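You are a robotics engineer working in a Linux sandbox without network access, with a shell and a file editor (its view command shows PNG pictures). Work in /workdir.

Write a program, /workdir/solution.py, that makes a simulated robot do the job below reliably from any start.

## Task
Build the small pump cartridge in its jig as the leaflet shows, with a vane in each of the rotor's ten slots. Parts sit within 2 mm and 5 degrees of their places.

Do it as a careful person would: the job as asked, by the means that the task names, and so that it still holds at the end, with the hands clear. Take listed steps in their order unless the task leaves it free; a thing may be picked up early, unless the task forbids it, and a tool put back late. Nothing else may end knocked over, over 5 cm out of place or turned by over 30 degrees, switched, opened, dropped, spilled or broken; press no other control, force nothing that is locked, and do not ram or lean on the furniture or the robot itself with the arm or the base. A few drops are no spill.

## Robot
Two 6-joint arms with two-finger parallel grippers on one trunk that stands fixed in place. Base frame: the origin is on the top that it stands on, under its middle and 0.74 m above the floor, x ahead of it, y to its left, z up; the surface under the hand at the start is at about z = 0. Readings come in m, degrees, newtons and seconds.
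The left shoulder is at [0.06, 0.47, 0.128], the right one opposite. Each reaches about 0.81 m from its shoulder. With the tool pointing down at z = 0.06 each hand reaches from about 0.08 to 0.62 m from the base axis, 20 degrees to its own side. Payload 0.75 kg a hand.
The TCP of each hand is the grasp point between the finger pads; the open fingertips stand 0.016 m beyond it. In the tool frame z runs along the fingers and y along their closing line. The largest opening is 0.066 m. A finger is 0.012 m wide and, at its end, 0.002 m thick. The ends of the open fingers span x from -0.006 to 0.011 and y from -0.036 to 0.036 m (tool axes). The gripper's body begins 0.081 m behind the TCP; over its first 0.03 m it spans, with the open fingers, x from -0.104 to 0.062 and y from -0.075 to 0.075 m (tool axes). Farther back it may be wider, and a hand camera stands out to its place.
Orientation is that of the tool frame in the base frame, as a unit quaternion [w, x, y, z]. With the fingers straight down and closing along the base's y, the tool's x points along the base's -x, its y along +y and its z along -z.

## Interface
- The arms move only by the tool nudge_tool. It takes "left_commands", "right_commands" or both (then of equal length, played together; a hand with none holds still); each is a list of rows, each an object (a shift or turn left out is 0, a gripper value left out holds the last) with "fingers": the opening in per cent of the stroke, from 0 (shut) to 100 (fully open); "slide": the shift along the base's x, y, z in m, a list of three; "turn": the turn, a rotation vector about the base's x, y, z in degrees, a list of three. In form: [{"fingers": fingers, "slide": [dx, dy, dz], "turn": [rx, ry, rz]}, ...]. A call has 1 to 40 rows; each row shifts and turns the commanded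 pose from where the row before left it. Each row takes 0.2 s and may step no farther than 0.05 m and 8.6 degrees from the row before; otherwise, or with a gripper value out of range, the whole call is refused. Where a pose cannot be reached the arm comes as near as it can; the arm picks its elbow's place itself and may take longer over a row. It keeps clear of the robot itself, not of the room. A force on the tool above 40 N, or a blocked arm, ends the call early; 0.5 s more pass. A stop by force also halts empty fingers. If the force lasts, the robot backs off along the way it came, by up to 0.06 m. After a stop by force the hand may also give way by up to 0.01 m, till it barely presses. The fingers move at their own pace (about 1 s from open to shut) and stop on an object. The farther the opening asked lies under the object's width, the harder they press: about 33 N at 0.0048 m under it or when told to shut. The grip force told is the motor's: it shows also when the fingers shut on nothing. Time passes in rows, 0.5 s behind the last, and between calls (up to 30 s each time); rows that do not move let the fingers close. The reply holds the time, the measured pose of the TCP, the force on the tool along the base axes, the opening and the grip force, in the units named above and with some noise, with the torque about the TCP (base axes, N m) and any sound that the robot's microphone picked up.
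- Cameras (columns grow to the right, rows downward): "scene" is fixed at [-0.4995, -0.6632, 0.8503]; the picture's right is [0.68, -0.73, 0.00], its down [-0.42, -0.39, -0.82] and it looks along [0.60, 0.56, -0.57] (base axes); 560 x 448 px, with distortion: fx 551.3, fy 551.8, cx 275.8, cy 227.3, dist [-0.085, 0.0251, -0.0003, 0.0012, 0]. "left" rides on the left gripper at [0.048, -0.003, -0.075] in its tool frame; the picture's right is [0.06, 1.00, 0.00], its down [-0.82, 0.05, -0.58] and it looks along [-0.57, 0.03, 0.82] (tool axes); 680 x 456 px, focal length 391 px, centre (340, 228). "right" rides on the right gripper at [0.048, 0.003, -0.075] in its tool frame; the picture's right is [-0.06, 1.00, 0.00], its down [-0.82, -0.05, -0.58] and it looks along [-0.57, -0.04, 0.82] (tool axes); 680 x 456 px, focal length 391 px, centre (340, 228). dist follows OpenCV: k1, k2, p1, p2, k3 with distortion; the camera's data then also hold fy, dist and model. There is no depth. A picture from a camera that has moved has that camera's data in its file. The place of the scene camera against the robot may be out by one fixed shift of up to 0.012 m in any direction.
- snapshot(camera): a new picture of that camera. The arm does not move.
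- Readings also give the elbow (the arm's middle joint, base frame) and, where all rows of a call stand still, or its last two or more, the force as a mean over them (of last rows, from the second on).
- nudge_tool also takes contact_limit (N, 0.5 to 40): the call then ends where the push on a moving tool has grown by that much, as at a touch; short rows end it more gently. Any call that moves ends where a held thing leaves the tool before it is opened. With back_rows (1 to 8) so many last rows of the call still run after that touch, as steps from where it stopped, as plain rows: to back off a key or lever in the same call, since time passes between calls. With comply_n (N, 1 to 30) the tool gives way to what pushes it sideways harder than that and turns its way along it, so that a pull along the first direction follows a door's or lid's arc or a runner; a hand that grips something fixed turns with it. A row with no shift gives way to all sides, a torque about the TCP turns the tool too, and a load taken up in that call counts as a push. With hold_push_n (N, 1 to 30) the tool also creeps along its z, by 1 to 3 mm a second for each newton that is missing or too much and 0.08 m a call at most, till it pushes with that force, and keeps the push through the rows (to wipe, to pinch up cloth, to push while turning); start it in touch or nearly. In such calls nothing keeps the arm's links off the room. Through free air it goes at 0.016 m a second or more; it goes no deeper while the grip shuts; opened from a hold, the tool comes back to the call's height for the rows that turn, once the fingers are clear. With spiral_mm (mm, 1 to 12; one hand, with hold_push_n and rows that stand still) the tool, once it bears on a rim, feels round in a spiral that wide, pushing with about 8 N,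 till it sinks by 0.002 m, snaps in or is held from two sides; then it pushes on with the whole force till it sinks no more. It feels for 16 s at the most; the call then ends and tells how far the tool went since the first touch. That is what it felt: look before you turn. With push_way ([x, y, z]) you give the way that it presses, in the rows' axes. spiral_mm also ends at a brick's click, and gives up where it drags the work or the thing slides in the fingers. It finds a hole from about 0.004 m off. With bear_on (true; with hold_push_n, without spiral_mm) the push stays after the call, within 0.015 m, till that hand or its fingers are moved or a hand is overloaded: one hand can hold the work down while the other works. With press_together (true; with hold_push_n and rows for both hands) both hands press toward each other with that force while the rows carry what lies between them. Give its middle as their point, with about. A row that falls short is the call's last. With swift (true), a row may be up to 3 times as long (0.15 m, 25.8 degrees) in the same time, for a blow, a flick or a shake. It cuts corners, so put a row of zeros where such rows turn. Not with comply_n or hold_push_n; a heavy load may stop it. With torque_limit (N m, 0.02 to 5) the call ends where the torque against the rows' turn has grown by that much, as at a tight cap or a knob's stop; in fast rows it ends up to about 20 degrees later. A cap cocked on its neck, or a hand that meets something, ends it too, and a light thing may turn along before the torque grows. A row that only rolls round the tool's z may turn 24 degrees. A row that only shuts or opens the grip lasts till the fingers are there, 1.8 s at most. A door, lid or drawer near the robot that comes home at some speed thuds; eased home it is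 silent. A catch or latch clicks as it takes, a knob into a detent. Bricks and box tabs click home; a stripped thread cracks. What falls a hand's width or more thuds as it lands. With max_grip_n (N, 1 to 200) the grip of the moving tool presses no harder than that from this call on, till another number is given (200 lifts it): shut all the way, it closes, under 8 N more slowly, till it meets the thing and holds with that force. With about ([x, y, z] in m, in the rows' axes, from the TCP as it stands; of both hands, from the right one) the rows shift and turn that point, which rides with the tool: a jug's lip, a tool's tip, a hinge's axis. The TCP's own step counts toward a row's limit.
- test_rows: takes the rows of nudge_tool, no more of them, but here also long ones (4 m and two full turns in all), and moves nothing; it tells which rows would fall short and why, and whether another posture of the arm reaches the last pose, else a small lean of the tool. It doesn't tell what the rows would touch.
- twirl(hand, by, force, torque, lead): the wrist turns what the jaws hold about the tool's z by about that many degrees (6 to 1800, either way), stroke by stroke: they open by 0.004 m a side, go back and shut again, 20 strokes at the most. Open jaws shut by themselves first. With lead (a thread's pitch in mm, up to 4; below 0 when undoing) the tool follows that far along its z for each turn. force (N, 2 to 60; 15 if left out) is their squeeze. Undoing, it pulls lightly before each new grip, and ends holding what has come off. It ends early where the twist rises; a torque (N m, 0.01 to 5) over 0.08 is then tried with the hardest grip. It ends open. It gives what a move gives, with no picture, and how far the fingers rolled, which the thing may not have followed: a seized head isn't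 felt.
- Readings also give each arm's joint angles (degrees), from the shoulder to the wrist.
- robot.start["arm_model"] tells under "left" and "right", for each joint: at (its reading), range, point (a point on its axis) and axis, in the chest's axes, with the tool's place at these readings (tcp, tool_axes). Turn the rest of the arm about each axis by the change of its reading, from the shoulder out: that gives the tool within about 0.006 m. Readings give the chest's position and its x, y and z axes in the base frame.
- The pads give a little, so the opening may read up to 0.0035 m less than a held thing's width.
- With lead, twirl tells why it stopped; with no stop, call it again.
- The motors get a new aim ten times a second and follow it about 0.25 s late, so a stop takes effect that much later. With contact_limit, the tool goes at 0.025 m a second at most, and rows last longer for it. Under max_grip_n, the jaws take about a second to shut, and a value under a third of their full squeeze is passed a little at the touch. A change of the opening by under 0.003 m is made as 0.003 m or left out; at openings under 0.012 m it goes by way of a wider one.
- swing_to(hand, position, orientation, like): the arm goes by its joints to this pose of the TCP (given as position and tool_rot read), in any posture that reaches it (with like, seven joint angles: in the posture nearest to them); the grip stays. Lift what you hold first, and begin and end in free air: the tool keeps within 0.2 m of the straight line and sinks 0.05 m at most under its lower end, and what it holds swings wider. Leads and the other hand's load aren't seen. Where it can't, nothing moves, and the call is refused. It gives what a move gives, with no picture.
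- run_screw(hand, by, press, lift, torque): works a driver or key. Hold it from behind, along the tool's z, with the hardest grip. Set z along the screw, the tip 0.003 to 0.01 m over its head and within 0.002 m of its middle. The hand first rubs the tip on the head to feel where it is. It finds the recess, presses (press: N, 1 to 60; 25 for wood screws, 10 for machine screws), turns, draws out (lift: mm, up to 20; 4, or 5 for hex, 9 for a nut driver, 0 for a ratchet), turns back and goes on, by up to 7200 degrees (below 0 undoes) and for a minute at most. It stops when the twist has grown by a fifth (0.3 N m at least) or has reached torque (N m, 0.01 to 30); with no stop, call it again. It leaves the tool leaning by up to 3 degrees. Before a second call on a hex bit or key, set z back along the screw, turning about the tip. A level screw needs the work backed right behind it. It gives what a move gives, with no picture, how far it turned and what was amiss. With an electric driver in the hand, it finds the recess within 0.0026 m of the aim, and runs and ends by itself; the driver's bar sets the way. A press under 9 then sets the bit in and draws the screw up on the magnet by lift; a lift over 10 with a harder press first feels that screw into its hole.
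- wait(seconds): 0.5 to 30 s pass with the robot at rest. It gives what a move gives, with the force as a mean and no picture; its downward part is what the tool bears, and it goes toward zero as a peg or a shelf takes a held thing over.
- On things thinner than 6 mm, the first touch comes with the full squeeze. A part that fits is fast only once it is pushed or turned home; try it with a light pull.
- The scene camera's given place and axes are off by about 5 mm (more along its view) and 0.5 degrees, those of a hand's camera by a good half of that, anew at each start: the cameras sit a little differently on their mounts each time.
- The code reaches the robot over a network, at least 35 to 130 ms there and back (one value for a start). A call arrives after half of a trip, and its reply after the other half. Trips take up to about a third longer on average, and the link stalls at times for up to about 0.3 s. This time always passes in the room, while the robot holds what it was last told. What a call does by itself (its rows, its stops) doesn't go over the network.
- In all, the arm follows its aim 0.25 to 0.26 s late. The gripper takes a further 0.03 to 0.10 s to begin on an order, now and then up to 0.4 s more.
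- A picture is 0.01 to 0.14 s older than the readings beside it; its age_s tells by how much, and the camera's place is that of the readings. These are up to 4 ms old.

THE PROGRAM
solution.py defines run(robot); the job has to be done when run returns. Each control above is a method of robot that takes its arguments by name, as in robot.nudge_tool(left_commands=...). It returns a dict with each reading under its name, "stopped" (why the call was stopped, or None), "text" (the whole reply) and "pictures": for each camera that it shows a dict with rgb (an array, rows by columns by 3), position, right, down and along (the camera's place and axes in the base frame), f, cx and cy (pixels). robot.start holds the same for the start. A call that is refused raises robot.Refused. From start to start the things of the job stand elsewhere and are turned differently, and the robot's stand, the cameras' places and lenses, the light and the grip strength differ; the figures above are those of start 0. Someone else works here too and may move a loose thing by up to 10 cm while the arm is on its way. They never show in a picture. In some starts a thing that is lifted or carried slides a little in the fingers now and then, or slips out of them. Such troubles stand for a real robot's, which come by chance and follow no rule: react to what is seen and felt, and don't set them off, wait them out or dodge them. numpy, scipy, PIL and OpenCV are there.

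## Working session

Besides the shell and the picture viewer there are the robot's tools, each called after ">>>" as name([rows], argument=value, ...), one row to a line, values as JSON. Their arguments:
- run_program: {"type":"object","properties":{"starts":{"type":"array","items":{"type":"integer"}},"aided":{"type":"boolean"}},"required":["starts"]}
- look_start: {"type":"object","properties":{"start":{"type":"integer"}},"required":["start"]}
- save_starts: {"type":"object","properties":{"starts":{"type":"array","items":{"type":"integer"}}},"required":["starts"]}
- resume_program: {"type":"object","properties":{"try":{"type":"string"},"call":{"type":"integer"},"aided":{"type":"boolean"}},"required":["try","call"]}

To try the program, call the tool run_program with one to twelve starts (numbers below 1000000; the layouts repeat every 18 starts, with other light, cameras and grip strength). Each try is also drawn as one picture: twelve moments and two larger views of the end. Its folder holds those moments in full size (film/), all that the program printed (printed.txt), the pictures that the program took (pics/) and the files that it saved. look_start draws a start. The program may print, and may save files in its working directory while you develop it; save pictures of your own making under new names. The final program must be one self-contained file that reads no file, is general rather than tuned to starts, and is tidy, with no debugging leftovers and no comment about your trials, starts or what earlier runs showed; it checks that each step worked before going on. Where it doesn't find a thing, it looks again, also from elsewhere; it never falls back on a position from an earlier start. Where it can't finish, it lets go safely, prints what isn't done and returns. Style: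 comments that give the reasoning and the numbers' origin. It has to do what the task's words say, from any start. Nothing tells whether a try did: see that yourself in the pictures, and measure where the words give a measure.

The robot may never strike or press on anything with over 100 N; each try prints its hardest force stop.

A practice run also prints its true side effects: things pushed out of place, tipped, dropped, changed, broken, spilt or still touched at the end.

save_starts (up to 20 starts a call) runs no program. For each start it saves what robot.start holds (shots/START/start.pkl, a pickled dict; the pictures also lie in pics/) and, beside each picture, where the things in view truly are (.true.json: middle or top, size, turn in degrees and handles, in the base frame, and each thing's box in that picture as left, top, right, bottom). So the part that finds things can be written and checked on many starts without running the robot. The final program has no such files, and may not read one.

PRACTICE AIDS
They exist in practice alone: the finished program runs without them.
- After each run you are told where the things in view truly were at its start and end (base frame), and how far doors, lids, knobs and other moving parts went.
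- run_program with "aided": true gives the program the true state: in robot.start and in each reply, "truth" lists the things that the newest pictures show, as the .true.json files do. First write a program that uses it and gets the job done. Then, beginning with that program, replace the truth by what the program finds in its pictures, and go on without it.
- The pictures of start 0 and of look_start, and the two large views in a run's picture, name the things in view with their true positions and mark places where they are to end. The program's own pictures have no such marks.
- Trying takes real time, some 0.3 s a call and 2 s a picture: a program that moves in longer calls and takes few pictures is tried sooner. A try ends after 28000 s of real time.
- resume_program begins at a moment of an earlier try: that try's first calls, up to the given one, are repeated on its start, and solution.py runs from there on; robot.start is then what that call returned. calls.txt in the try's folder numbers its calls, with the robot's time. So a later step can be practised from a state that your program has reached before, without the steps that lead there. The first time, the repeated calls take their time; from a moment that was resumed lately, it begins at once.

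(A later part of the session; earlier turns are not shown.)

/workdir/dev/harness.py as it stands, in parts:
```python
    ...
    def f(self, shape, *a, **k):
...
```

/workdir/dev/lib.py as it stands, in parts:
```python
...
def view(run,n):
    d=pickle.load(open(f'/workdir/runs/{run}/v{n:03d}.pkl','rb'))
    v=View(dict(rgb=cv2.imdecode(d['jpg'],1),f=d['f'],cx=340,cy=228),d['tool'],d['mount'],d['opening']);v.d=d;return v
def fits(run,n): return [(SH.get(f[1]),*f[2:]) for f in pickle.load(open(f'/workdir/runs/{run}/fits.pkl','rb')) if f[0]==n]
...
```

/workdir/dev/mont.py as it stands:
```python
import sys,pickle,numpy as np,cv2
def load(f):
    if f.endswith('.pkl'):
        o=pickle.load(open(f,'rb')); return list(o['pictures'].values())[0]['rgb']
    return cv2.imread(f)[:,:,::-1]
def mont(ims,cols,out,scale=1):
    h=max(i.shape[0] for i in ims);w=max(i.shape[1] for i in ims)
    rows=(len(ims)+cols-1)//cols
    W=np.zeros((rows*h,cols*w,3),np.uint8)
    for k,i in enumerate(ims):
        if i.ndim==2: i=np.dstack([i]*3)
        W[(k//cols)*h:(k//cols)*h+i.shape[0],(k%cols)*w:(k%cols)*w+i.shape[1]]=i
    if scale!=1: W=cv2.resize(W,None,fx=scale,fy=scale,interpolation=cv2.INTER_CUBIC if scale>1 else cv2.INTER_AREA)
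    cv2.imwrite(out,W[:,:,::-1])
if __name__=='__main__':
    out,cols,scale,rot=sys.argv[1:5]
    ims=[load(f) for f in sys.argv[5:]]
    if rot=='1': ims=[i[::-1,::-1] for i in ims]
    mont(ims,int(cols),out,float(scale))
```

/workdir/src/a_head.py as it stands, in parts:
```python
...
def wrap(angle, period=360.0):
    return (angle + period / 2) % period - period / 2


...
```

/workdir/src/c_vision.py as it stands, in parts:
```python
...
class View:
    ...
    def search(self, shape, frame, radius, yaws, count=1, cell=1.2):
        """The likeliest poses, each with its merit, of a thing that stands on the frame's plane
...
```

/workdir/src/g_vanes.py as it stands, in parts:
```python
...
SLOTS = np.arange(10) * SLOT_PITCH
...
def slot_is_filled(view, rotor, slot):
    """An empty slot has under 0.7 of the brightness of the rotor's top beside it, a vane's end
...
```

View /workdir/pics/m1.png

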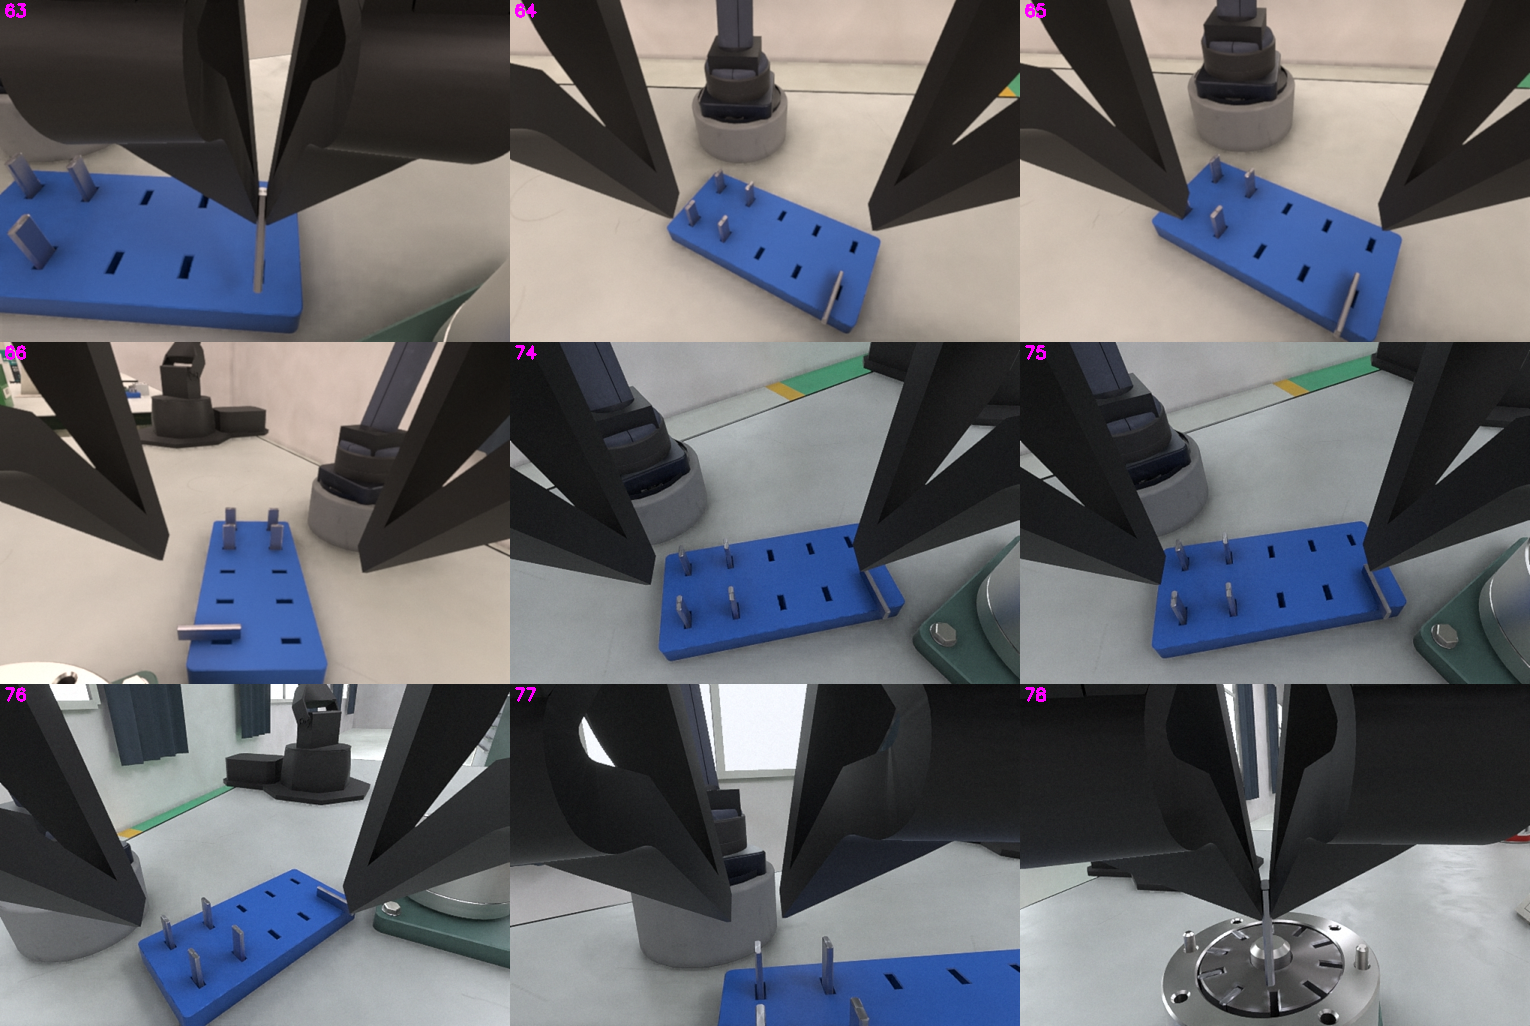

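```bash
cd /workdir/dev; cat > t35.py <<'EOF'
"""all ten slots in the view after each release"""
from lib import *
import re,builtins
_p=print
def print(*a,**k): pass
tot=bad=0;nn=[];views=0;badviews=0
for d in sorted(sum((glob.glob('/workdir/runs/%s'%r) for r in sys.argv[1:]),[])):
    run=d.split('/')[-1];L=open(d+'/log.txt').read().split('\n')
    AF=pickle.load(open(d+'/fits.pkl','rb'))
    cur=None;n=None;filled=set();T=0;out=[]
    for l in L:
        if l.startswith('VANE'): cur=float(re.search(r'slot=(?:np.float64\()?(-?[\d.]+)',l)[1]);T=0
        if l.startswith('turned'): T+=1
        if l.startswith('The vanes'): break
        m=re.match(r' v(\d+) fit rotor',l)
        if m: n=int(m[1])
        if l.startswith('   slot') and cur is not None and T>1:
            filled.add(cur)
            v=view(run,n);R=max([f for f in AF if f[0]==n and f[1]=='rotor'],key=lambda f:f[3])[2]
            r=[slot_is_filled(v,R,s) for s in SLOTS]
            w=[(int(s-cur)%360,bool(x)) for s,x in zip(SLOTS,r) if x is not None and x!=(s in filled)]
            nn.append(sum(x is not None for x in r));views+=1;badviews+=bool(w)
            nxt=[x for s,x in zip(SLOTS,r) if abs(wrap(s-cur))==36 and s not in filled]
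            out.append('%d%s%s'%(nn[-1],'' if all(x is not None for x in nxt) else '?',w or ''));cur=None
    _p(run[-3:],' '.join(out))
_p(views,badviews,np.mean(nn))
EOF
python3 t35.py '051_*' '049_*' '048_*'
```

```text
   slot 0.0 40 85
   slot 36.0 42 85
   slot 72.0 26 74
   slot 108.0 70 70
   slot 144.0 63 74
   slot 180.0 37 79
   slot 216.0 42 71
   slot 252.0 84 66
   slot 288.0 24 84
   slot 324.0 36 97
   slot 0.0 44 84
   slot 36.0 26 77
   slot 72.0 89 70
   slot 108.0 90 73
   slot 144.0 70 80
   slot 180.0 46 74
   slot 216.0 86 67
   slot 252.0 109 83
   slot 288.0 54 96
   slot 324.0 82 84
   slot 0.0 18 113
   slot 36.0 24 96
   slot 72.0 31 92
   slot 108.0 28 95
   slot 144.0 28 99
   slot 180.0 145 121
   slot 216.0 180 136
   slot 252.0 167 118
   slot 288.0 33 111
   slot 324.0 17 122
   slot 0.0 88 73
   slot 36.0 113 79
   slot 72.0 117 82
   slot 108.0 83 74
   slot 144.0 103 75
   slot 180.0 122 95
   slot 216.0 144 107
   slot 252.0 129 94
   slot 288.0 41 95
   slot 324.0 35 89
   slot 0.0 119 88
   slot 36.0 108 93
   slot 72.0 64 86
   slot 108.0 100 80
   slot 144.0 124 100
   slot 180.0 151 112
   slot 216.0 139 100
   slot 252.0 129 101
   slot 288.0 31 88
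   slot 324.0 93 85
   slot 0.0 33 83
   slot 36.0 43 73
   slot 72.0 86 68
   slot 108.0 114 86
   slot 144.0 125 98
   slot 180.0 113 87
   slot 216.0 120 88
   slot 252.0 88 78
   slot 288.0 89 74
   slot 324.0 65 79
   slot 0.0 43 74
   slot 36.0 101 80
   slot 72.0 120 95
   slot 108.0 148 107
   slot 144.0 121 92
   slot 180.0 127 95
   slot 216.0 93 81
   slot 252.0 109 79
   slot 288.0 73 81
   slot 324.0 29 88
   slot 0.0 159 134
   slot 36.0 199 150
   slot 72.0 176 131
   slot 108.0 175 121
   slot 144.0 196 136
   slot 180.0 150 119
   slot 216.0 151 105
   slot 252.0 131 104
   slot 288.0 29 106
   slot 324.0 25 110
   slot 0.0 112 89
   slot 36.0 134 100
   slot 72.0 118 87
   slot 108.0 104 88
   slot 144.0 107 82
   slot 180.0 111 70
   slot 216.0 106 75
   slot 252.0 118 77
   slot 288.0 83 71
   slot 324.0 93 68
   slot 0.0 211 167
   slot 36.0 203 148
   slot 72.0 184 147
   slot 108.0 224 161
   slot 144.0 133 109
   slot 180.0 151 111
   slot 216.0 141 119
   slot 252.0 142 117
   slot 288.0 162 124
   slot 324.0 176 164
156 10[(216, True), (252, True)] 10[(216, True), (252, True), (288, True), (108, True)] 10 10[(216, True), (252, True), (288, True), (324, True)] 10[(252, True), (288, True), (216, True)] 10[(216, True), (252, True)] 10[(252, True)] 10 10[(324, True)] 10
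   slot 0.0 36 92
   slot 108.0 21 82
   slot 180.0 37 109
   slot 216.0 40 120
   slot 252.0 45 91
   slot 288.0 124 86
   slot 324.0 24 89
   slot 72.0 17 73
   slot 144.0 32 104
   slot 180.0 35 117
   slot 216.0 39 84
   slot 252.0 112 77
   slot 288.0 107 78
   slot 324.0 31 82
   slot 144.0 36 116
   slot 180.0 41 86
   slot 216.0 111 82
   slot 252.0 112 82
   slot 288.0 112 84
   slot 324.0 33 85
   slot 0.0 22 81
   slot 72.0 35 112
   slot 108.0 37 123
   slot 144.0 42 91
   slot 180.0 113 86
   slot 216.0 124 90
   slot 252.0 112 91
   slot 288.0 115 87
   slot 36.0 33 100
   slot 72.0 36 113
   slot 108.0 38 80
   slot 144.0 109 76
   slot 180.0 116 80
   slot 216.0 102 84
   slot 324.0 16 75
   slot 36.0 40 126
   slot 72.0 43 98
   slot 108.0 115 88
   slot 144.0 132 89
   slot 180.0 115 93
   slot 288.0 113 84
   slot 0.0 33 113
   slot 36.0 44 84
   slot 72.0 109 80
   slot 108.0 109 80
   slot 144.0 105 84
   slot 252.0 102 74
   slot 0.0 47 96
   slot 36.0 120 90
   slot 72.0 122 90
   slot 108.0 121 94
   slot 144.0 118 93
   slot 216.0 116 85
   slot 324.0 35 127
   slot 0.0 115 87
   slot 36.0 125 90
   slot 72.0 111 90
   slot 180.0 105 82
   slot 288.0 152 124
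   slot 324.0 45 94
   slot 0.0 122 92
   slot 36.0 120 92
   slot 144.0 120 85
   slot 252.0 158 129
   slot 288.0 136 96
   slot 324.0 117 91
157 7 7 6 8 7 6 6 7 6 6
   slot 0.0 27 92
   slot 216.0 29 106
   slot 252.0 39 80
   slot 288.0 104 77
   slot 324.0 18 83
   slot 72.0 13 68
   slot 180.0 24 102
   slot 216.0 39 80
   slot 252.0 90 68
   slot 288.0 100 73
   slot 324.0 22 80
   slot 36.0 14 70
   slot 144.0 26 108
   slot 180.0 44 85
   slot 216.0 98 70
   slot 252.0 91 78
   slot 288.0 105 79
   slot 0.0 10 73
   slot 108.0 28 114
   slot 144.0 42 85
   slot 180.0 99 73
   slot 216.0 106 76
   slot 252.0 105 84
   slot 72.0 25 101
   slot 108.0 42 83
   slot 144.0 92 67
   slot 180.0 95 72
   slot 216.0 105 78
   slot 324.0 14 67
   slot 36.0 23 96
   slot 72.0 38 75
   slot 108.0 88 67
   slot 144.0 92 68
   slot 288.0 95 64
   slot 0.0 27 104
   slot 36.0 42 82
   slot 72.0 92 69
   slot 108.0 111 75
   slot 144.0 106 83
   slot 252.0 95 70
   slot 0.0 47 90
   slot 36.0 104 77
   slot 72.0 108 83
   slot 108.0 113 87
   slot 216.0 114 78
   slot 324.0 27 114
   slot 0.0 99 79
   slot 36.0 117 85
   slot 72.0 118 88
   slot 180.0 107 76
   slot 288.0 128 114
   slot 324.0 46 93
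   slot 0.0 97 76
   slot 36.0 109 81
   slot 144.0 108 75
   slot 252.0 155 116
   slot 288.0 102 89
   slot 324.0 98 75
158 5 6 6 6 6 5 6 6 6 6
   slot 0.0 38 76
   slot 108.0 22 78
   slot 216.0 48 110
   slot 252.0 37 83
   slot 288.0 106 76
   slot 324.0 21 78
   slot 72.0 29 73
   slot 180.0 41 103
   slot 216.0 31 76
   slot 252.0 96 72
   slot 288.0 97 71
   slot 324.0 39 73
   slot 36.0 30 72
   slot 144.0 42 105
   slot 180.0 32 80
   slot 216.0 98 71
   slot 252.0 98 69
   slot 288.0 95 71
   slot 0.0 22 68
   slot 108.0 37 94
   slot 144.0 28 74
   slot 180.0 99 77
   slot 216.0 97 73
   slot 252.0 103 76
   slot 108.0 27 83
   slot 144.0 102 78
   slot 180.0 114 80
   slot 324.0 22 69
   slot 36.0 30 92
   slot 72.0 27 78
   slot 108.0 102 75
   slot 144.0 112 79
   slot 180.0 109 85
   slot 288.0 99 67
   slot 0.0 34 101
   slot 36.0 29 78
   slot 72.0 100 78
   slot 108.0 109 81
   slot 144.0 107 81
   slot 252.0 95 69
   slot 0.0 29 78
   slot 36.0 102 77
   slot 72.0 101 77
   slot 108.0 105 80
   slot 216.0 99 70
   slot 324.0 35 102
   slot 0.0 106 75
   slot 36.0 105 70
   slot 72.0 99 74
   slot 180.0 115 75
   slot 288.0 124 108
   slot 324.0 34 81
   slot 0.0 101 73
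   slot 36.0 106 77
   slot 144.0 105 74
   slot 252.0 157 119
   slot 288.0 113 88
   slot 324.0 102 78
159 6 6 6 6 4 6 6 6 6 6
   slot 0.0 31 108
   slot 36.0 43 96
   slot 72.0 40 88
   slot 108.0 19 91
   slot 144.0 29 92
   slot 180.0 35 99
   slot 216.0 35 100
   slot 252.0 39 88
   slot 288.0 131 84
   slot 324.0 29 100
   slot 0.0 33 87
   slot 36.0 50 82
   slot 72.0 19 86
   slot 108.0 31 86
   slot 144.0 38 96
   slot 180.0 37 111
   slot 216.0 48 90
   slot 252.0 105 81
   slot 288.0 115 89
   slot 324.0 36 95
   slot 0.0 53 90
   slot 36.0 20 93
   slot 72.0 25 91
   slot 108.0 40 103
   slot 144.0 38 118
   slot 180.0 55 94
   slot 216.0 114 86
   slot 252.0 128 96
   slot 288.0 128 102
   slot 324.0 44 93
   slot 0.0 22 95
   slot 36.0 25 93
   slot 72.0 37 103
   slot 108.0 35 108
   slot 144.0 46 90
   slot 180.0 116 86
   slot 216.0 133 104
   slot 252.0 137 108
   slot 288.0 129 104
   slot 324.0 48 92
   slot 0.0 30 91
   slot 36.0 37 101
   slot 72.0 35 110
   slot 108.0 49 93
   slot 144.0 110 85
   slot 180.0 130 100
   slot 216.0 134 103
   slot 252.0 115 93
   slot 288.0 138 84
   slot 324.0 21 93
   slot 0.0 34 99
   slot 36.0 33 100
   slot 72.0 39 86
   slot 108.0 115 82
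   slot 144.0 136 99
   slot 180.0 133 107
   slot 216.0 128 97
   slot 252.0 130 88
   slot 288.0 121 91
   slot 324.0 29 91
   slot 0.0 31 102
   slot 36.0 43 85
   slot 72.0 114 81
   slot 108.0 140 95
   slot 144.0 145 106
   slot 180.0 125 94
   slot 216.0 130 89
   slot 252.0 112 95
   slot 288.0 130 93
   slot 324.0 36 97
   slot 0.0 47 90
   slot 36.0 123 87
   slot 72.0 140 102
   slot 108.0 145 109
   slot 144.0 139 106
   slot 180.0 127 92
   slot 216.0 125 94
   slot 252.0 139 95
   slot 288.0 133 104
   slot 324.0 37 106
   slot 0.0 110 82
   slot 36.0 135 96
   slot 72.0 130 102
   slot 108.0 121 90
   slot 144.0 121 83
   slot 180.0 117 86
   slot 216.0 131 88
   slot 252.0 125 95
   slot 288.0 136 97
   slot 324.0 35 84
   slot 0.0 119 91
   slot 36.0 120 96
   slot 72.0 111 88
   slot 108.0 130 88
   slot 144.0 133 89
   slot 180.0 123 89
   slot 216.0 123 99
   slot 252.0 147 117
   slot 288.0 122 94
   slot 324.0 111 83
160 10 10 10 10 10 10 10 10 10 10
   slot 0.0 45 87
   slot 108.0 20 79
   slot 216.0 43 107
   slot 252.0 30 90
   slot 288.0 125 84
   slot 324.0 29 84
   slot 72.0 21 76
   slot 180.0 40 111
   slot 216.0 31 85
   slot 252.0 105 78
   slot 288.0 102 74
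   slot 324.0 41 78
   slot 36.0 26 91
   slot 144.0 46 124
   slot 180.0 41 100
   slot 216.0 114 94
   slot 252.0 114 85
   slot 288.0 121 92
   slot 0.0 18 74
   slot 108.0 39 111
   slot 144.0 31 83
   slot 180.0 98 78
   slot 216.0 100 69
   slot 252.0 92 77
   slot 72.0 37 110
   slot 108.0 33 87
   slot 144.0 108 78
   slot 180.0 103 73
   slot 216.0 95 80
   slot 324.0 21 77
   slot 36.0 45 127
   slot 72.0 41 100
   slot 108.0 132 92
   slot 144.0 122 83
   slot 180.0 112 91
   slot 288.0 118 89
   slot 0.0 40 119
   slot 36.0 35 92
   slot 72.0 110 82
   slot 108.0 104 74
   slot 144.0 99 82
   slot 252.0 113 81
   slot 0.0 37 86
   slot 36.0 110 78
   slot 72.0 99 70
   slot 108.0 98 79
   slot 216.0 104 77
   slot 324.0 41 115
   slot 0.0 115 83
   slot 36.0 104 76
   slot 72.0 98 82
   slot 180.0 111 81
   slot 252.0 126 103
   slot 288.0 159 117
   slot 324.0 39 92
   slot 0.0 117 81
   slot 36.0 122 89
   slot 144.0 122 89
   slot 252.0 183 138
   slot 288.0 127 104
   slot 324.0 122 93
161 6 6 6 6 6 6 6 6 7 6
   slot 180.0 34 113
   slot 216.0 41 82
   slot 252.0 101 75
   slot 288.0 20 80
   slot 324.0 29 86
   slot 36.0 14 74
   slot 144.0 27 105
   slot 180.0 39 77
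   slot 216.0 92 70
   slot 252.0 109 78
   slot 288.0 28 82
   slot 0.0 20 86
   slot 108.0 32 119
   slot 144.0 45 89
   slot 180.0 111 82
   slot 216.0 117 90
   slot 252.0 118 91
   slot 72.0 27 108
   slot 108.0 42 81
   slot 144.0 103 74
   slot 180.0 111 82
   slot 216.0 107 87
   slot 324.0 15 80
   slot 36.0 27 110
   slot 72.0 41 82
   slot 108.0 97 74
   slot 144.0 109 81
   slot 180.0 104 88
   slot 288.0 15 82
   slot 0.0 32 109
   slot 36.0 47 83
   slot 72.0 100 74
   slot 108.0 105 79
   slot 144.0 106 86
   slot 252.0 101 79
   slot 0.0 40 79
   slot 36.0 98 72
   slot 72.0 104 81
   slot 108.0 109 83
   slot 216.0 94 76
   slot 324.0 30 108
   slot 0.0 90 69
   slot 36.0 113 78
   slot 72.0 102 83
   slot 180.0 98 76
   slot 288.0 25 105
   slot 324.0 37 76
   slot 0.0 107 82
   slot 36.0 113 89
   slot 252.0 147 115
   slot 288.0 45 88
   slot 324.0 102 77
   slot 0.0 108 89
   slot 108.0 102 80
   slot 180.0 125 102
   slot 216.0 140 109
   slot 252.0 105 81
   slot 288.0 99 75
   slot 324.0 105 82
162 5 6 6 6 6 6 6 6 5 7
   slot 0.0 48 92
   slot 36.0 50 92
   slot 108.0 39 88
   slot 180.0 57 108
   slot 216.0 57 127
   slot 252.0 47 97
   slot 288.0 117 87
   slot 324.0 31 92
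   slot 0.0 50 90
   slot 72.0 36 85
   slot 108.0 36 83
   slot 144.0 53 96
   slot 180.0 56 119
   slot 216.0 55 100
   slot 252.0 110 85
   slot 288.0 122 87
   slot 324.0 45 86
   slot 36.0 30 83
   slot 144.0 46 120
   slot 180.0 51 97
   slot 216.0 120 84
   slot 252.0 109 85
   slot 288.0 125 89
   slot 324.0 40 87
   slot 0.0 39 128
   slot 36.0 17 140
   slot 72.0 28 152
   slot 108.0 34 163
   slot 144.0 57 164
   slot 180.0 254 187
   slot 216.0 235 171
   slot 252.0 153 115
   slot 288.0 147 108
   slot 324.0 44 108
   slot 0.0 52 95
   slot 36.0 66 101
   slot 72.0 86 135
   slot 108.0 55 111
   slot 144.0 112 86
   slot 180.0 117 85
   slot 216.0 123 90
   slot 252.0 146 106
   slot 288.0 151 105
   slot 324.0 48 95
   slot 0.0 127 90
   slot 36.0 98 117
   slot 72.0 59 110
   slot 108.0 110 82
   slot 144.0 119 87
   slot 180.0 134 96
   slot 216.0 202 108
   slot 252.0 190 108
   slot 288.0 153 99
   slot 324.0 60 99
   slot 0.0 47 127
   slot 36.0 48 96
   slot 72.0 124 88
   slot 108.0 117 88
   slot 144.0 127 91
   slot 180.0 129 89
   slot 252.0 115 88
   slot 324.0 50 106
   slot 0.0 78 110
   slot 36.0 124 85
   slot 72.0 110 85
   slot 108.0 138 91
   slot 144.0 135 104
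   slot 180.0 139 104
   slot 216.0 119 94
   slot 252.0 134 93
   slot 288.0 152 102
   slot 324.0 76 132
   slot 0.0 121 95
   slot 36.0 123 89
   slot 72.0 134 93
   slot 108.0 138 95
   slot 180.0 121 90
   slot 252.0 145 116
   slot 288.0 173 139
   slot 324.0 52 103
   slot 0.0 125 87
   slot 36.0 123 88
   slot 72.0 121 98
   slot 108.0 135 98
   slot 144.0 134 93
   slot 216.0 143 104
   slot 252.0 166 131
   slot 288.0 145 105
   slot 324.0 117 89
163 8 9 7 10 10 10[(252, True), (288, True)] 8 10 8 9
   slot 0.0 56 133
   slot 36.0 30 133
   slot 72.0 35 155
   slot 108.0 199 154
   slot 144.0 55 162
   slot 180.0 37 154
   slot 216.0 50 146
   slot 288.0 7 137
   slot 0.0 26 134
   slot 36.0 31 152
   slot 72.0 207 160
   slot 108.0 216 165
   slot 144.0 38 155
   slot 180.0 54 148
   slot 324.0 57 136
   slot 0.0 35 156
   slot 36.0 210 161
   slot 72.0 223 167
   slot 108.0 202 155
   slot 144.0 54 148
   slot 216.0 11 142
   slot 288.0 58 137
   slot 324.0 32 136
   slot 0.0 207 155
   slot 36.0 222 166
   slot 72.0 201 156
   slot 108.0 198 147
   slot 180.0 11 140
   slot 252.0 60 137
   slot 288.0 29 138
   slot 324.0 33 153
   slot 0.0 210 161
   slot 36.0 209 160
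   slot 144.0 8 135
   slot 252.0 28 141
   slot 288.0 27 156
   slot 324.0 193 151
   slot 0.0 208 164
   slot 216.0 27 146
   slot 252.0 31 159
   slot 288.0 207 159
   slot 324.0 219 166
   slot 0.0 184 139
   slot 72.0 168 133
   slot 144.0 53 128
   slot 180.0 29 129
   slot 216.0 31 148
   slot 252.0 198 150
   slot 288.0 207 155
   slot 324.0 188 144
   slot 36.0 191 145
   slot 108.0 176 138
   slot 144.0 26 149
   slot 180.0 29 160
   slot 216.0 208 157
   slot 252.0 218 167
   slot 288.0 216 168
   slot 0.0 191 144
   slot 108.0 202 153
   slot 144.0 30 160
   slot 180.0 188 144
   slot 216.0 214 159
   slot 252.0 215 165
   slot 36.0 171 137
   slot 72.0 173 136
   slot 108.0 204 154
   slot 144.0 207 159
   slot 180.0 218 167
   slot 216.0 200 157
   slot 252.0 191 148
164 8 7 8 8 6 5 8 7 6 7
   slot 0.0 38 159
   slot 36.0 36 161
   slot 72.0 42 177
   slot 108.0 240 186
   slot 144.0 47 196
   slot 180.0 32 188
   slot 216.0 53 173
   slot 0.0 35 160
   slot 36.0 45 180
   slot 72.0 242 190
   slot 108.0 249 202
   slot 144.0 33 190
   slot 180.0 53 178
   slot 324.0 43 161
   slot 0.0 39 163
   slot 36.0 228 176
   slot 72.0 233 190
   slot 108.0 224 176
   slot 144.0 44 162
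   slot 288.0 41 149
   slot 324.0 34 148
   slot 0.0 223 174
   slot 36.0 234 185
   slot 72.0 222 174
   slot 108.0 209 161
   slot 180.0 14 148
   slot 252.0 39 148
   slot 288.0 29 148
   slot 324.0 38 164
   slot 0.0 254 209
   slot 36.0 250 201
   slot 72.0 234 186
   slot 144.0 17 167
   slot 216.0 41 168
   slot 252.0 36 172
   slot 288.0 46 188
   slot 324.0 252 196
   slot 0.0 161 113
   slot 36.0 202 155
   slot 72.0 237 175
   slot 108.0 201 148
   slot 144.0 18 106
   slot 180.0 18 108
   slot 216.0 12 136
   slot 252.0 28 110
   slot 288.0 129 90
   slot 324.0 145 91
   slot 0.0 215 158
   slot 36.0 235 176
< truncated lines 720-1858 >
...88.0 132 101
   slot 324.0 20 79
   slot 0.0 71 89
   slot 36.0 35 113
   slot 72.0 49 95
   slot 108.0 98 74
   slot 144.0 115 81
   slot 180.0 144 99
   slot 216.0 158 120
   slot 252.0 106 93
   slot 288.0 112 87
   slot 324.0 59 89
   slot 0.0 29 102
   slot 36.0 40 79
   slot 72.0 99 74
   slot 108.0 125 86
   slot 144.0 112 84
   slot 252.0 96 76
   slot 0.0 42 80
   slot 36.0 98 71
   slot 72.0 115 78
   slot 108.0 119 87
   slot 144.0 146 108
   slot 180.0 129 97
   slot 252.0 111 81
   slot 288.0 116 90
   slot 324.0 36 108
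   slot 0.0 114 82
   slot 36.0 125 88
   slot 72.0 117 92
   slot 180.0 101 83
   slot 288.0 142 111
   slot 324.0 46 88
   slot 0.0 123 85
   slot 36.0 121 95
   slot 216.0 127 92
   slot 252.0 125 102
   slot 288.0 111 83
   slot 324.0 107 77
181 5 6 6 9 10 10 6 9 6 6
   slot 0.0 29 143
   slot 36.0 35 158
   slot 72.0 221 168
   slot 108.0 49 179
   slot 144.0 31 174
   slot 180.0 50 157
   slot 252.0 15 138
   slot 324.0 38 136
   slot 0.0 36 153
   slot 36.0 216 165
   slot 72.0 224 175
   slot 108.0 32 167
   slot 144.0 58 153
   slot 216.0 12 134
   slot 288.0 38 131
   slot 324.0 27 139
   slot 0.0 236 181
   slot 36.0 240 191
   slot 72.0 231 183
   slot 108.0 66 167
   slot 180.0 14 149
   slot 252.0 43 145
   slot 288.0 30 154
   slot 324.0 39 169
   slot 0.0 240 191
   slot 36.0 233 183
   slot 144.0 14 145
   slot 252.0 34 152
   slot 288.0 42 165
   slot 324.0 235 179
   slot 0.0 221 180
   slot 108.0 15 140
   slot 216.0 28 152
   slot 252.0 34 160
   slot 288.0 206 160
   slot 324.0 226 180
   slot 72.0 216 164
   slot 180.0 31 178
   slot 216.0 40 186
   slot 252.0 242 188
   slot 288.0 255 207
   slot 324.0 250 207
   slot 36.0 177 141
   slot 144.0 29 146
   slot 180.0 36 160
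   slot 216.0 225 171
   slot 252.0 232 183
   slot 288.0 217 174
   slot 0.0 205 151
   slot 108.0 29 163
   slot 144.0 37 171
   slot 180.0 224 172
   slot 216.0 240 190
   slot 252.0 230 191
   slot 108.0 32 162
   slot 144.0 200 154
   slot 180.0 248 197
   slot 324.0 229 172
   slot 36.0 168 141
   slot 72.0 201 154
   slot 108.0 217 166
   slot 144.0 222 179
   slot 180.0 213 169
   slot 216.0 198 153
   slot 288.0 177 134
182 8 8 8 6 6 6 6 6 4 7
   slot 0.0 40 119
   slot 36.0 30 125
   slot 72.0 25 139
   slot 108.0 185 139
   slot 144.0 43 146
   slot 180.0 28 141
   slot 216.0 39 132
   slot 288.0 7 120
   slot 0.0 26 124
   slot 36.0 25 136
   slot 72.0 182 138
   slot 108.0 189 144
   slot 144.0 25 139
   slot 180.0 47 132
   slot 252.0 9 119
   slot 324.0 38 117
   slot 0.0 28 149
   slot 36.0 200 150
   slot 72.0 207 159
   slot 108.0 197 152
   slot 144.0 42 142
   slot 216.0 7 132
   slot 288.0 42 129
   slot 324.0 31 136
   slot 0.0 191 144
   slot 36.0 200 153
   slot 72.0 195 148
   slot 108.0 178 138
   slot 180.0 6 126
   slot 252.0 40 125
   slot 288.0 29 134
   slot 324.0 27 143
   slot 0.0 205 158
   slot 36.0 198 153
   slot 72.0 184 143
   slot 144.0 9 129
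   slot 216.0 40 130
   slot 252.0 30 137
   slot 288.0 30 148
   slot 324.0 202 148
   slot 0.0 160 123
   slot 36.0 154 117
   slot 72.0 153 121
   slot 108.0 146 115
   slot 144.0 36 113
   slot 180.0 48 105
   slot 216.0 39 97
   slot 252.0 30 120
   slot 288.0 180 136
   slot 324.0 180 138
   slot 0.0 140 107
   slot 36.0 149 117
   slot 72.0 146 113
   slot 108.0 140 109
   slot 144.0 58 98
   slot 180.0 36 88
   slot 216.0 29 113
   slot 252.0 172 133
   slot 288.0 174 133
   slot 324.0 152 115
   slot 0.0 147 115
   slot 36.0 139 111
   slot 72.0 135 109
   slot 108.0 129 96
   slot 144.0 36 85
   slot 180.0 28 109
   slot 216.0 174 131
   slot 252.0 173 132
   slot 288.0 152 114
   slot 324.0 143 106
   slot 0.0 153 120
   slot 36.0 147 118
   slot 72.0 135 104
   slot 108.0 131 91
   slot 144.0 31 118
   slot 180.0 188 141
   slot 216.0 187 142
   slot 252.0 158 121
   slot 288.0 151 115
   slot 324.0 160 125
   slot 0.0 147 119
   slot 36.0 150 118
   slot 72.0 163 124
   slot 108.0 188 141
   slot 144.0 191 142
   slot 180.0 188 145
   slot 216.0 176 133
   slot 252.0 165 126
   slot 288.0 161 127
   slot 324.0 165 123
183 8 8 8 8 8 10 10 10 10 10
   slot 144.0 37 101
   slot 180.0 31 108
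   slot 216.0 41 83
   slot 252.0 107 81
   slot 288.0 28 89
   slot 324.0 36 90
   slot 108.0 40 107
   slot 144.0 35 111
   slot 180.0 42 88
   slot 216.0 119 84
   slot 252.0 126 93
   slot 288.0 40 99
   slot 0.0 20 87
   slot 72.0 42 113
   slot 108.0 37 116
   slot 144.0 45 93
   slot 180.0 118 87
   slot 216.0 125 95
   slot 252.0 124 101
   slot 72.0 39 119
   slot 108.0 48 93
   slot 144.0 119 90
   slot 180.0 134 95
   slot 216.0 136 103
   slot 324.0 20 89
   slot 0.0 40 109
   slot 36.0 35 117
   slot 72.0 50 91
   slot 108.0 116 87
   slot 144.0 133 95
   slot 180.0 123 100
   slot 0.0 30 99
   slot 36.0 36 77
   slot 72.0 101 73
   slot 108.0 102 80
   slot 144.0 106 87
   slot 252.0 100 73
   slot 0.0 42 87
   slot 36.0 106 80
   slot 72.0 122 87
   slot 108.0 120 94
   slot 216.0 112 80
   slot 288.0 38 105
   slot 324.0 31 112
   slot 0.0 106 80
   slot 36.0 119 83
   slot 72.0 107 89
   slot 180.0 102 76
   slot 288.0 33 106
   slot 324.0 39 83
   slot 0.0 130 98
   slot 36.0 126 102
   slot 252.0 146 120
   slot 288.0 50 95
   slot 324.0 120 91
   slot 0.0 126 102
   slot 108.0 127 88
   slot 180.0 148 110
   slot 216.0 171 124
   slot 252.0 126 97
   slot 288.0 121 90
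   slot 324.0 120 95
184 6 6 7 6 6 6 7 6 5 7
   slot 0.0 32 108
   slot 36.0 37 111
   slot 72.0 28 76
   slot 144.0 56 72
   slot 180.0 35 74
   slot 216.0 24 79
   slot 252.0 44 73
   slot 288.0 97 73
   slot 324.0 22 93
   slot 0.0 73 108
   slot 144.0 91 82
   slot 180.0 67 82
   slot 216.0 49 78
   slot 252.0 94 74
   slot 288.0 151 106
   slot 324.0 71 155
   slot 0.0 25 76
   slot 36.0 23 74
   slot 72.0 58 71
   slot 108.0 52 75
   slot 144.0 32 77
   slot 180.0 55 74
   slot 216.0 98 72
   slot 252.0 124 94
   slot 288.0 135 127
   slot 324.0 45 96
   slot 0.0 18 79
   slot 36.0 27 74
   slot 72.0 35 75
   slot 108.0 33 81
   slot 144.0 46 74
   slot 180.0 99 71
   slot 216.0 120 91
   slot 252.0 152 115
   slot 288.0 142 120
   slot 324.0 51 77
   slot 0.0 45 78
   slot 36.0 39 78
   slot 72.0 35 80
   slot 108.0 46 77
   slot 144.0 95 72
   slot 180.0 124 94
   slot 216.0 178 138
   slot 252.0 137 113
   slot 288.0 106 77
   slot 324.0 21 80
   slot 0.0 40 77
   slot 36.0 28 80
   slot 72.0 40 74
   slot 108.0 89 70
   slot 144.0 130 99
   slot 180.0 151 115
   slot 216.0 168 126
   slot 0.0 29 84
   slot 36.0 50 76
   slot 72.0 103 72
   slot 108.0 131 98
   slot 144.0 169 135
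   slot 180.0 170 131
   slot 252.0 114 85
   slot 324.0 42 79
   slot 0.0 40 70
   slot 36.0 91 66
   slot 72.0 109 86
   slot 108.0 128 99
   slot 144.0 146 109
   slot 180.0 102 75
   slot 216.0 119 73
   slot 252.0 91 71
   slot 288.0 87 71
   slot 324.0 27 77
   slot 0.0 104 76
   slot 36.0 128 97
   slot 72.0 148 113
   slot 108.0 165 122
   slot 144.0 109 83
   slot 180.0 128 82
   slot 216.0 95 79
   slot 252.0 94 81
   slot 288.0 106 87
   slot 324.0 47 78
   slot 0.0 166 148
   slot 36.0 192 155
   slot 144.0 181 136
   slot 252.0 117 93
   slot 288.0 125 107
   slot 324.0 128 108
185 9 7[(252, True), (288, True)] 10[(216, True)] 10 10 7 8 10 10 6
   slot 0.0 38 88
   slot 108.0 23 77
   slot 216.0 38 111
   slot 252.0 53 87
   slot 288.0 106 82
   slot 324.0 29 83
   slot 72.0 25 81
   slot 180.0 37 111
   slot 216.0 51 91
   slot 252.0 109 83
   slot 288.0 117 88
   slot 324.0 42 92
   slot 144.0 39 114
   slot 180.0 49 90
   slot 216.0 110 83
   slot 252.0 120 89
   slot 288.0 110 93
   slot 0.0 18 77
   slot 108.0 37 107
   slot 144.0 47 84
   slot 180.0 103 81
   slot 216.0 115 88
   slot 252.0 110 89
   slot 72.0 35 103
   slot 108.0 41 80
   slot 144.0 101 76
   slot 180.0 112 80
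   slot 216.0 102 84
   slot 324.0 17 73
   slot 36.0 34 106
   slot 72.0 46 85
   slot 108.0 101 78
   slot 144.0 115 84
   slot 180.0 106 89
   slot 288.0 104 76
   slot 0.0 33 99
   slot 36.0 43 79
   slot 72.0 97 72
   slot 108.0 104 75
   slot 144.0 102 79
   slot 252.0 98 71
   slot 0.0 40 79
   slot 36.0 98 72
   slot 72.0 106 80
   slot 108.0 103 80
   slot 216.0 92 72
   slot 324.0 35 99
   slot 0.0 102 77
   slot 36.0 104 83
   slot 72.0 112 90
   slot 180.0 92 76
   slot 288.0 137 107
   slot 324.0 45 82
   slot 0.0 118 82
   slot 36.0 103 87
   slot 252.0 151 104
   slot 288.0 111 83
   slot 324.0 99 76
186 6 6 5 6 6 6 6 6 6 5
   slot 0.0 32 147
   slot 36.0 29 163
   slot 72.0 212 164
   slot 108.0 45 172
   slot 144.0 36 164
   slot 180.0 55 154
   slot 0.0 28 147
   slot 36.0 205 157
   slot 72.0 214 163
   slot 108.0 38 154
   slot 144.0 54 141
   slot 324.0 36 128
   slot 0.0 206 160
   slot 36.0 217 166
   slot 72.0 193 149
   slot 108.0 63 135
   slot 216.0 28 139
   slot 252.0 61 129
   slot 288.0 35 113
   slot 324.0 34 137
   slot 0.0 189 146
   slot 36.0 170 127
   slot 72.0 156 115
   slot 252.0 32 97
   slot 288.0 33 116
   slot 324.0 185 141
   slot 0.0 146 104
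   slot 36.0 159 125
   slot 72.0 20 133
   slot 144.0 79 115
   slot 180.0 58 94
   slot 216.0 52 101
   slot 252.0 177 140
   slot 288.0 190 147
   slot 324.0 163 122
187 6 6 8 6 9[(144, False), (324, True)]
   slot 0.0 29 85
   slot 108.0 18 78
   slot 180.0 30 99
   slot 216.0 36 110
   slot 252.0 46 86
   slot 288.0 107 79
   slot 324.0 20 81
   slot 72.0 14 76
   slot 144.0 30 100
   slot 180.0 35 109
   slot 216.0 44 83
   slot 252.0 104 79
   slot 288.0 107 80
   slot 324.0 30 83
   slot 36.0 16 72
   slot 144.0 32 100
   slot 180.0 38 77
   slot 216.0 98 72
   slot 252.0 106 77
   slot 288.0 99 78
   slot 0.0 15 74
   slot 72.0 37 93
   slot 108.0 32 105
   slot 144.0 38 79
   slot 180.0 99 74
   slot 216.0 105 77
   slot 252.0 101 81
   slot 36.0 34 105
   slot 72.0 36 111
   slot 108.0 46 86
   slot 144.0 104 81
   slot 180.0 113 83
   slot 216.0 110 87
   slot 324.0 17 80
   slot 0.0 27 92
   slot 36.0 32 104
   slot 72.0 41 79
   slot 108.0 99 75
   slot 144.0 115 77
   slot 180.0 103 80
   slot 216.0 116 87
   slot 288.0 94 74
   slot 0.0 35 102
   slot 36.0 44 78
   slot 72.0 102 73
   slot 108.0 105 75
   slot 144.0 106 78
   slot 252.0 103 74
   slot 0.0 44 80
   slot 36.0 99 73
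   slot 72.0 108 76
   slot 108.0 104 78
   slot 216.0 99 73
   slot 324.0 33 104
   slot 0.0 95 71
   slot 36.0 101 74
   slot 72.0 101 75
   slot 180.0 96 69
   slot 288.0 129 98
   slot 324.0 40 75
   slot 0.0 111 77
   slot 36.0 102 82
   slot 72.0 116 89
   slot 144.0 101 73
   slot 216.0 110 91
   slot 252.0 137 101
   slot 288.0 109 79
   slot 324.0 96 76
188 7 7 6 7 7 8 6 6 6 8
   slot 0.0 51 148
   slot 144.0 27 95
   slot 180.0 37 92
   slot 216.0 40 89
   slot 252.0 107 81
   slot 288.0 40 105
   slot 324.0 31 136
   slot 0.0 32 100
   slot 36.0 21 115
   slot 72.0 53 125
   slot 108.0 41 86
   slot 144.0 35 90
   slot 180.0 45 86
   slot 216.0 106 81
   slot 252.0 138 107
   slot 288.0 30 121
   slot 324.0 35 130
   slot 0.0 21 106
   slot 36.0 38 119
   slot 72.0 28 82
   slot 108.0 30 86
   slot 144.0 35 82
   slot 180.0 110 77
   slot 216.0 125 98
   slot 252.0 155 112
   slot 288.0 35 125
   slot 324.0 40 98
   slot 0.0 37 117
   slot 36.0 39 82
   slot 72.0 37 85
   slot 108.0 35 81
   slot 144.0 106 76
   slot 180.0 138 107
   slot 216.0 157 117
   slot 252.0 179 125
   slot 288.0 39 92
   slot 324.0 18 114
   slot 0.0 28 80
   slot 36.0 31 84
   slot 72.0 34 79
   slot 108.0 107 74
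   slot 144.0 126 97
   slot 180.0 147 111
   slot 216.0 169 122
   slot 252.0 138 98
   slot 288.0 19 98
   slot 324.0 31 116
   slot 0.0 36 90
   slot 36.0 39 87
   slot 72.0 108 82
   slot 108.0 133 105
   slot 144.0 147 115
   slot 180.0 184 127
   slot 216.0 125 100
   slot 252.0 119 113
   slot 288.0 46 121
   slot 324.0 41 85
   slot 0.0 39 81
   slot 36.0 97 76
   slot 72.0 121 96
   slot 108.0 150 111
   slot 144.0 156 120
   slot 180.0 121 90
   slot 216.0 113 106
   slot 252.0 143 114
   slot 288.0 39 79
   slot 324.0 29 83
   slot 0.0 107 80
   slot 36.0 126 103
   slot 72.0 156 117
   slot 108.0 173 127
   slot 144.0 125 93
   slot 180.0 127 123
   slot 216.0 144 121
   slot 252.0 100 82
   slot 288.0 30 87
   slot 324.0 36 87
   slot 0.0 127 99
   slot 36.0 144 108
   slot 72.0 146 114
   slot 144.0 112 96
   slot 216.0 98 77
   slot 252.0 109 84
   slot 288.0 35 79
   slot 324.0 106 74
   slot 0.0 162 130
   slot 36.0 134 102
   slot 72.0 126 90
   slot 108.0 144 94
   slot 144.0 129 92
   slot 180.0 122 93
   slot 216.0 106 82
   slot 252.0 106 83
   slot 288.0 118 86
   slot 324.0 135 103
189 7 10 10 10 10 10 10 10 8 10
   slot 72.0 14 62
   slot 180.0 25 71
   slot 216.0 27 66
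   slot 252.0 80 61
   slot 288.0 21 62
   slot 324.0 32 64
   slot 36.0 13 57
   slot 144.0 22 66
   slot 180.0 22 59
   slot 216.0 72 57
   slot 252.0 82 58
   slot 288.0 29 59
   slot 0.0 12 53
   slot 108.0 22 60
   slot 144.0 19 55
   slot 180.0 69 52
   slot 216.0 76 57
   slot 252.0 68 54
   slot 72.0 26 71
   slot 108.0 26 63
   slot 144.0 77 60
   slot 180.0 90 64
   slot 216.0 79 63
   slot 324.0 13 60
   slot 36.0 21 67
   slot 72.0 24 60
   slot 108.0 72 57
   slot 144.0 82 60
   slot 180.0 77 61
   slot 288.0 14 58
   slot 0.0 25 70
   slot 36.0 26 64
   slot 72.0 83 62
   slot 108.0 87 63
   slot 144.0 81 64
   slot 252.0 79 62
   slot 0.0 24 63
   slot 36.0 73 57
   slot 72.0 82 60
   slot 108.0 75 59
   slot 216.0 78 59
   slot 324.0 23 69
   slot 0.0 75 56
   slot 36.0 86 59
   slot 72.0 74 59
   slot 180.0 82 58
   slot 288.0 24 67
   slot 324.0 24 61
   slot 0.0 85 63
   slot 36.0 79 59
   slot 144.0 81 59
   slot 252.0 87 69
   slot 288.0 24 61
   slot 324.0 74 59
   slot 0.0 77 60
   slot 216.0 90 68
   slot 252.0 79 60
   slot 288.0 79 58
   slot 324.0 80 60
190 6 6 6 6 6 6 6 6 6 5
   slot 72.0 29 163
   slot 108.0 194 150
   slot 144.0 42 164
   slot 180.0 28 180
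   slot 288.0 19 147
   slot 36.0 26 159
   slot 72.0 187 144
   slot 108.0 212 157
   slot 144.0 28 172
   slot 252.0 15 142
   slot 0.0 23 154
   slot 36.0 174 138
   slot 72.0 223 164
   slot 216.0 12 148
   slot 0.0 157 124
   slot 36.0 200 144
   slot 180.0 10 133
   slot 324.0 20 139
   slot 0.0 207 155
   slot 36.0 217 167
   slot 144.0 16 138
   slot 288.0 25 153
   slot 324.0 177 140
   slot 0.0 199 157
   slot 36.0 185 145
   slot 144.0 20 132
   slot 180.0 33 131
   slot 216.0 25 136
   slot 252.0 31 146
   slot 288.0 205 153
   slot 324.0 215 164
   slot 216.0 27 157
   slot 252.0 185 143
   slot 288.0 214 156
   slot 324.0 218 169
   slot 180.0 24 145
   slot 216.0 169 132
   slot 252.0 197 145
   slot 288.0 204 158
   slot 0.0 178 142
   slot 36.0 172 140
   slot 72.0 171 140
   slot 108.0 178 143
   slot 144.0 31 155
   slot 180.0 213 161
   slot 216.0 227 174
   slot 252.0 211 169
   slot 288.0 198 156
   slot 324.0 192 149
   slot 72.0 180 140
   slot 108.0 182 141
   slot 144.0 166 127
   slot 180.0 190 142
   slot 216.0 199 153
191 5 5 4 4 5 8 4 4 10 5
347 23 7.3314121037463975
```

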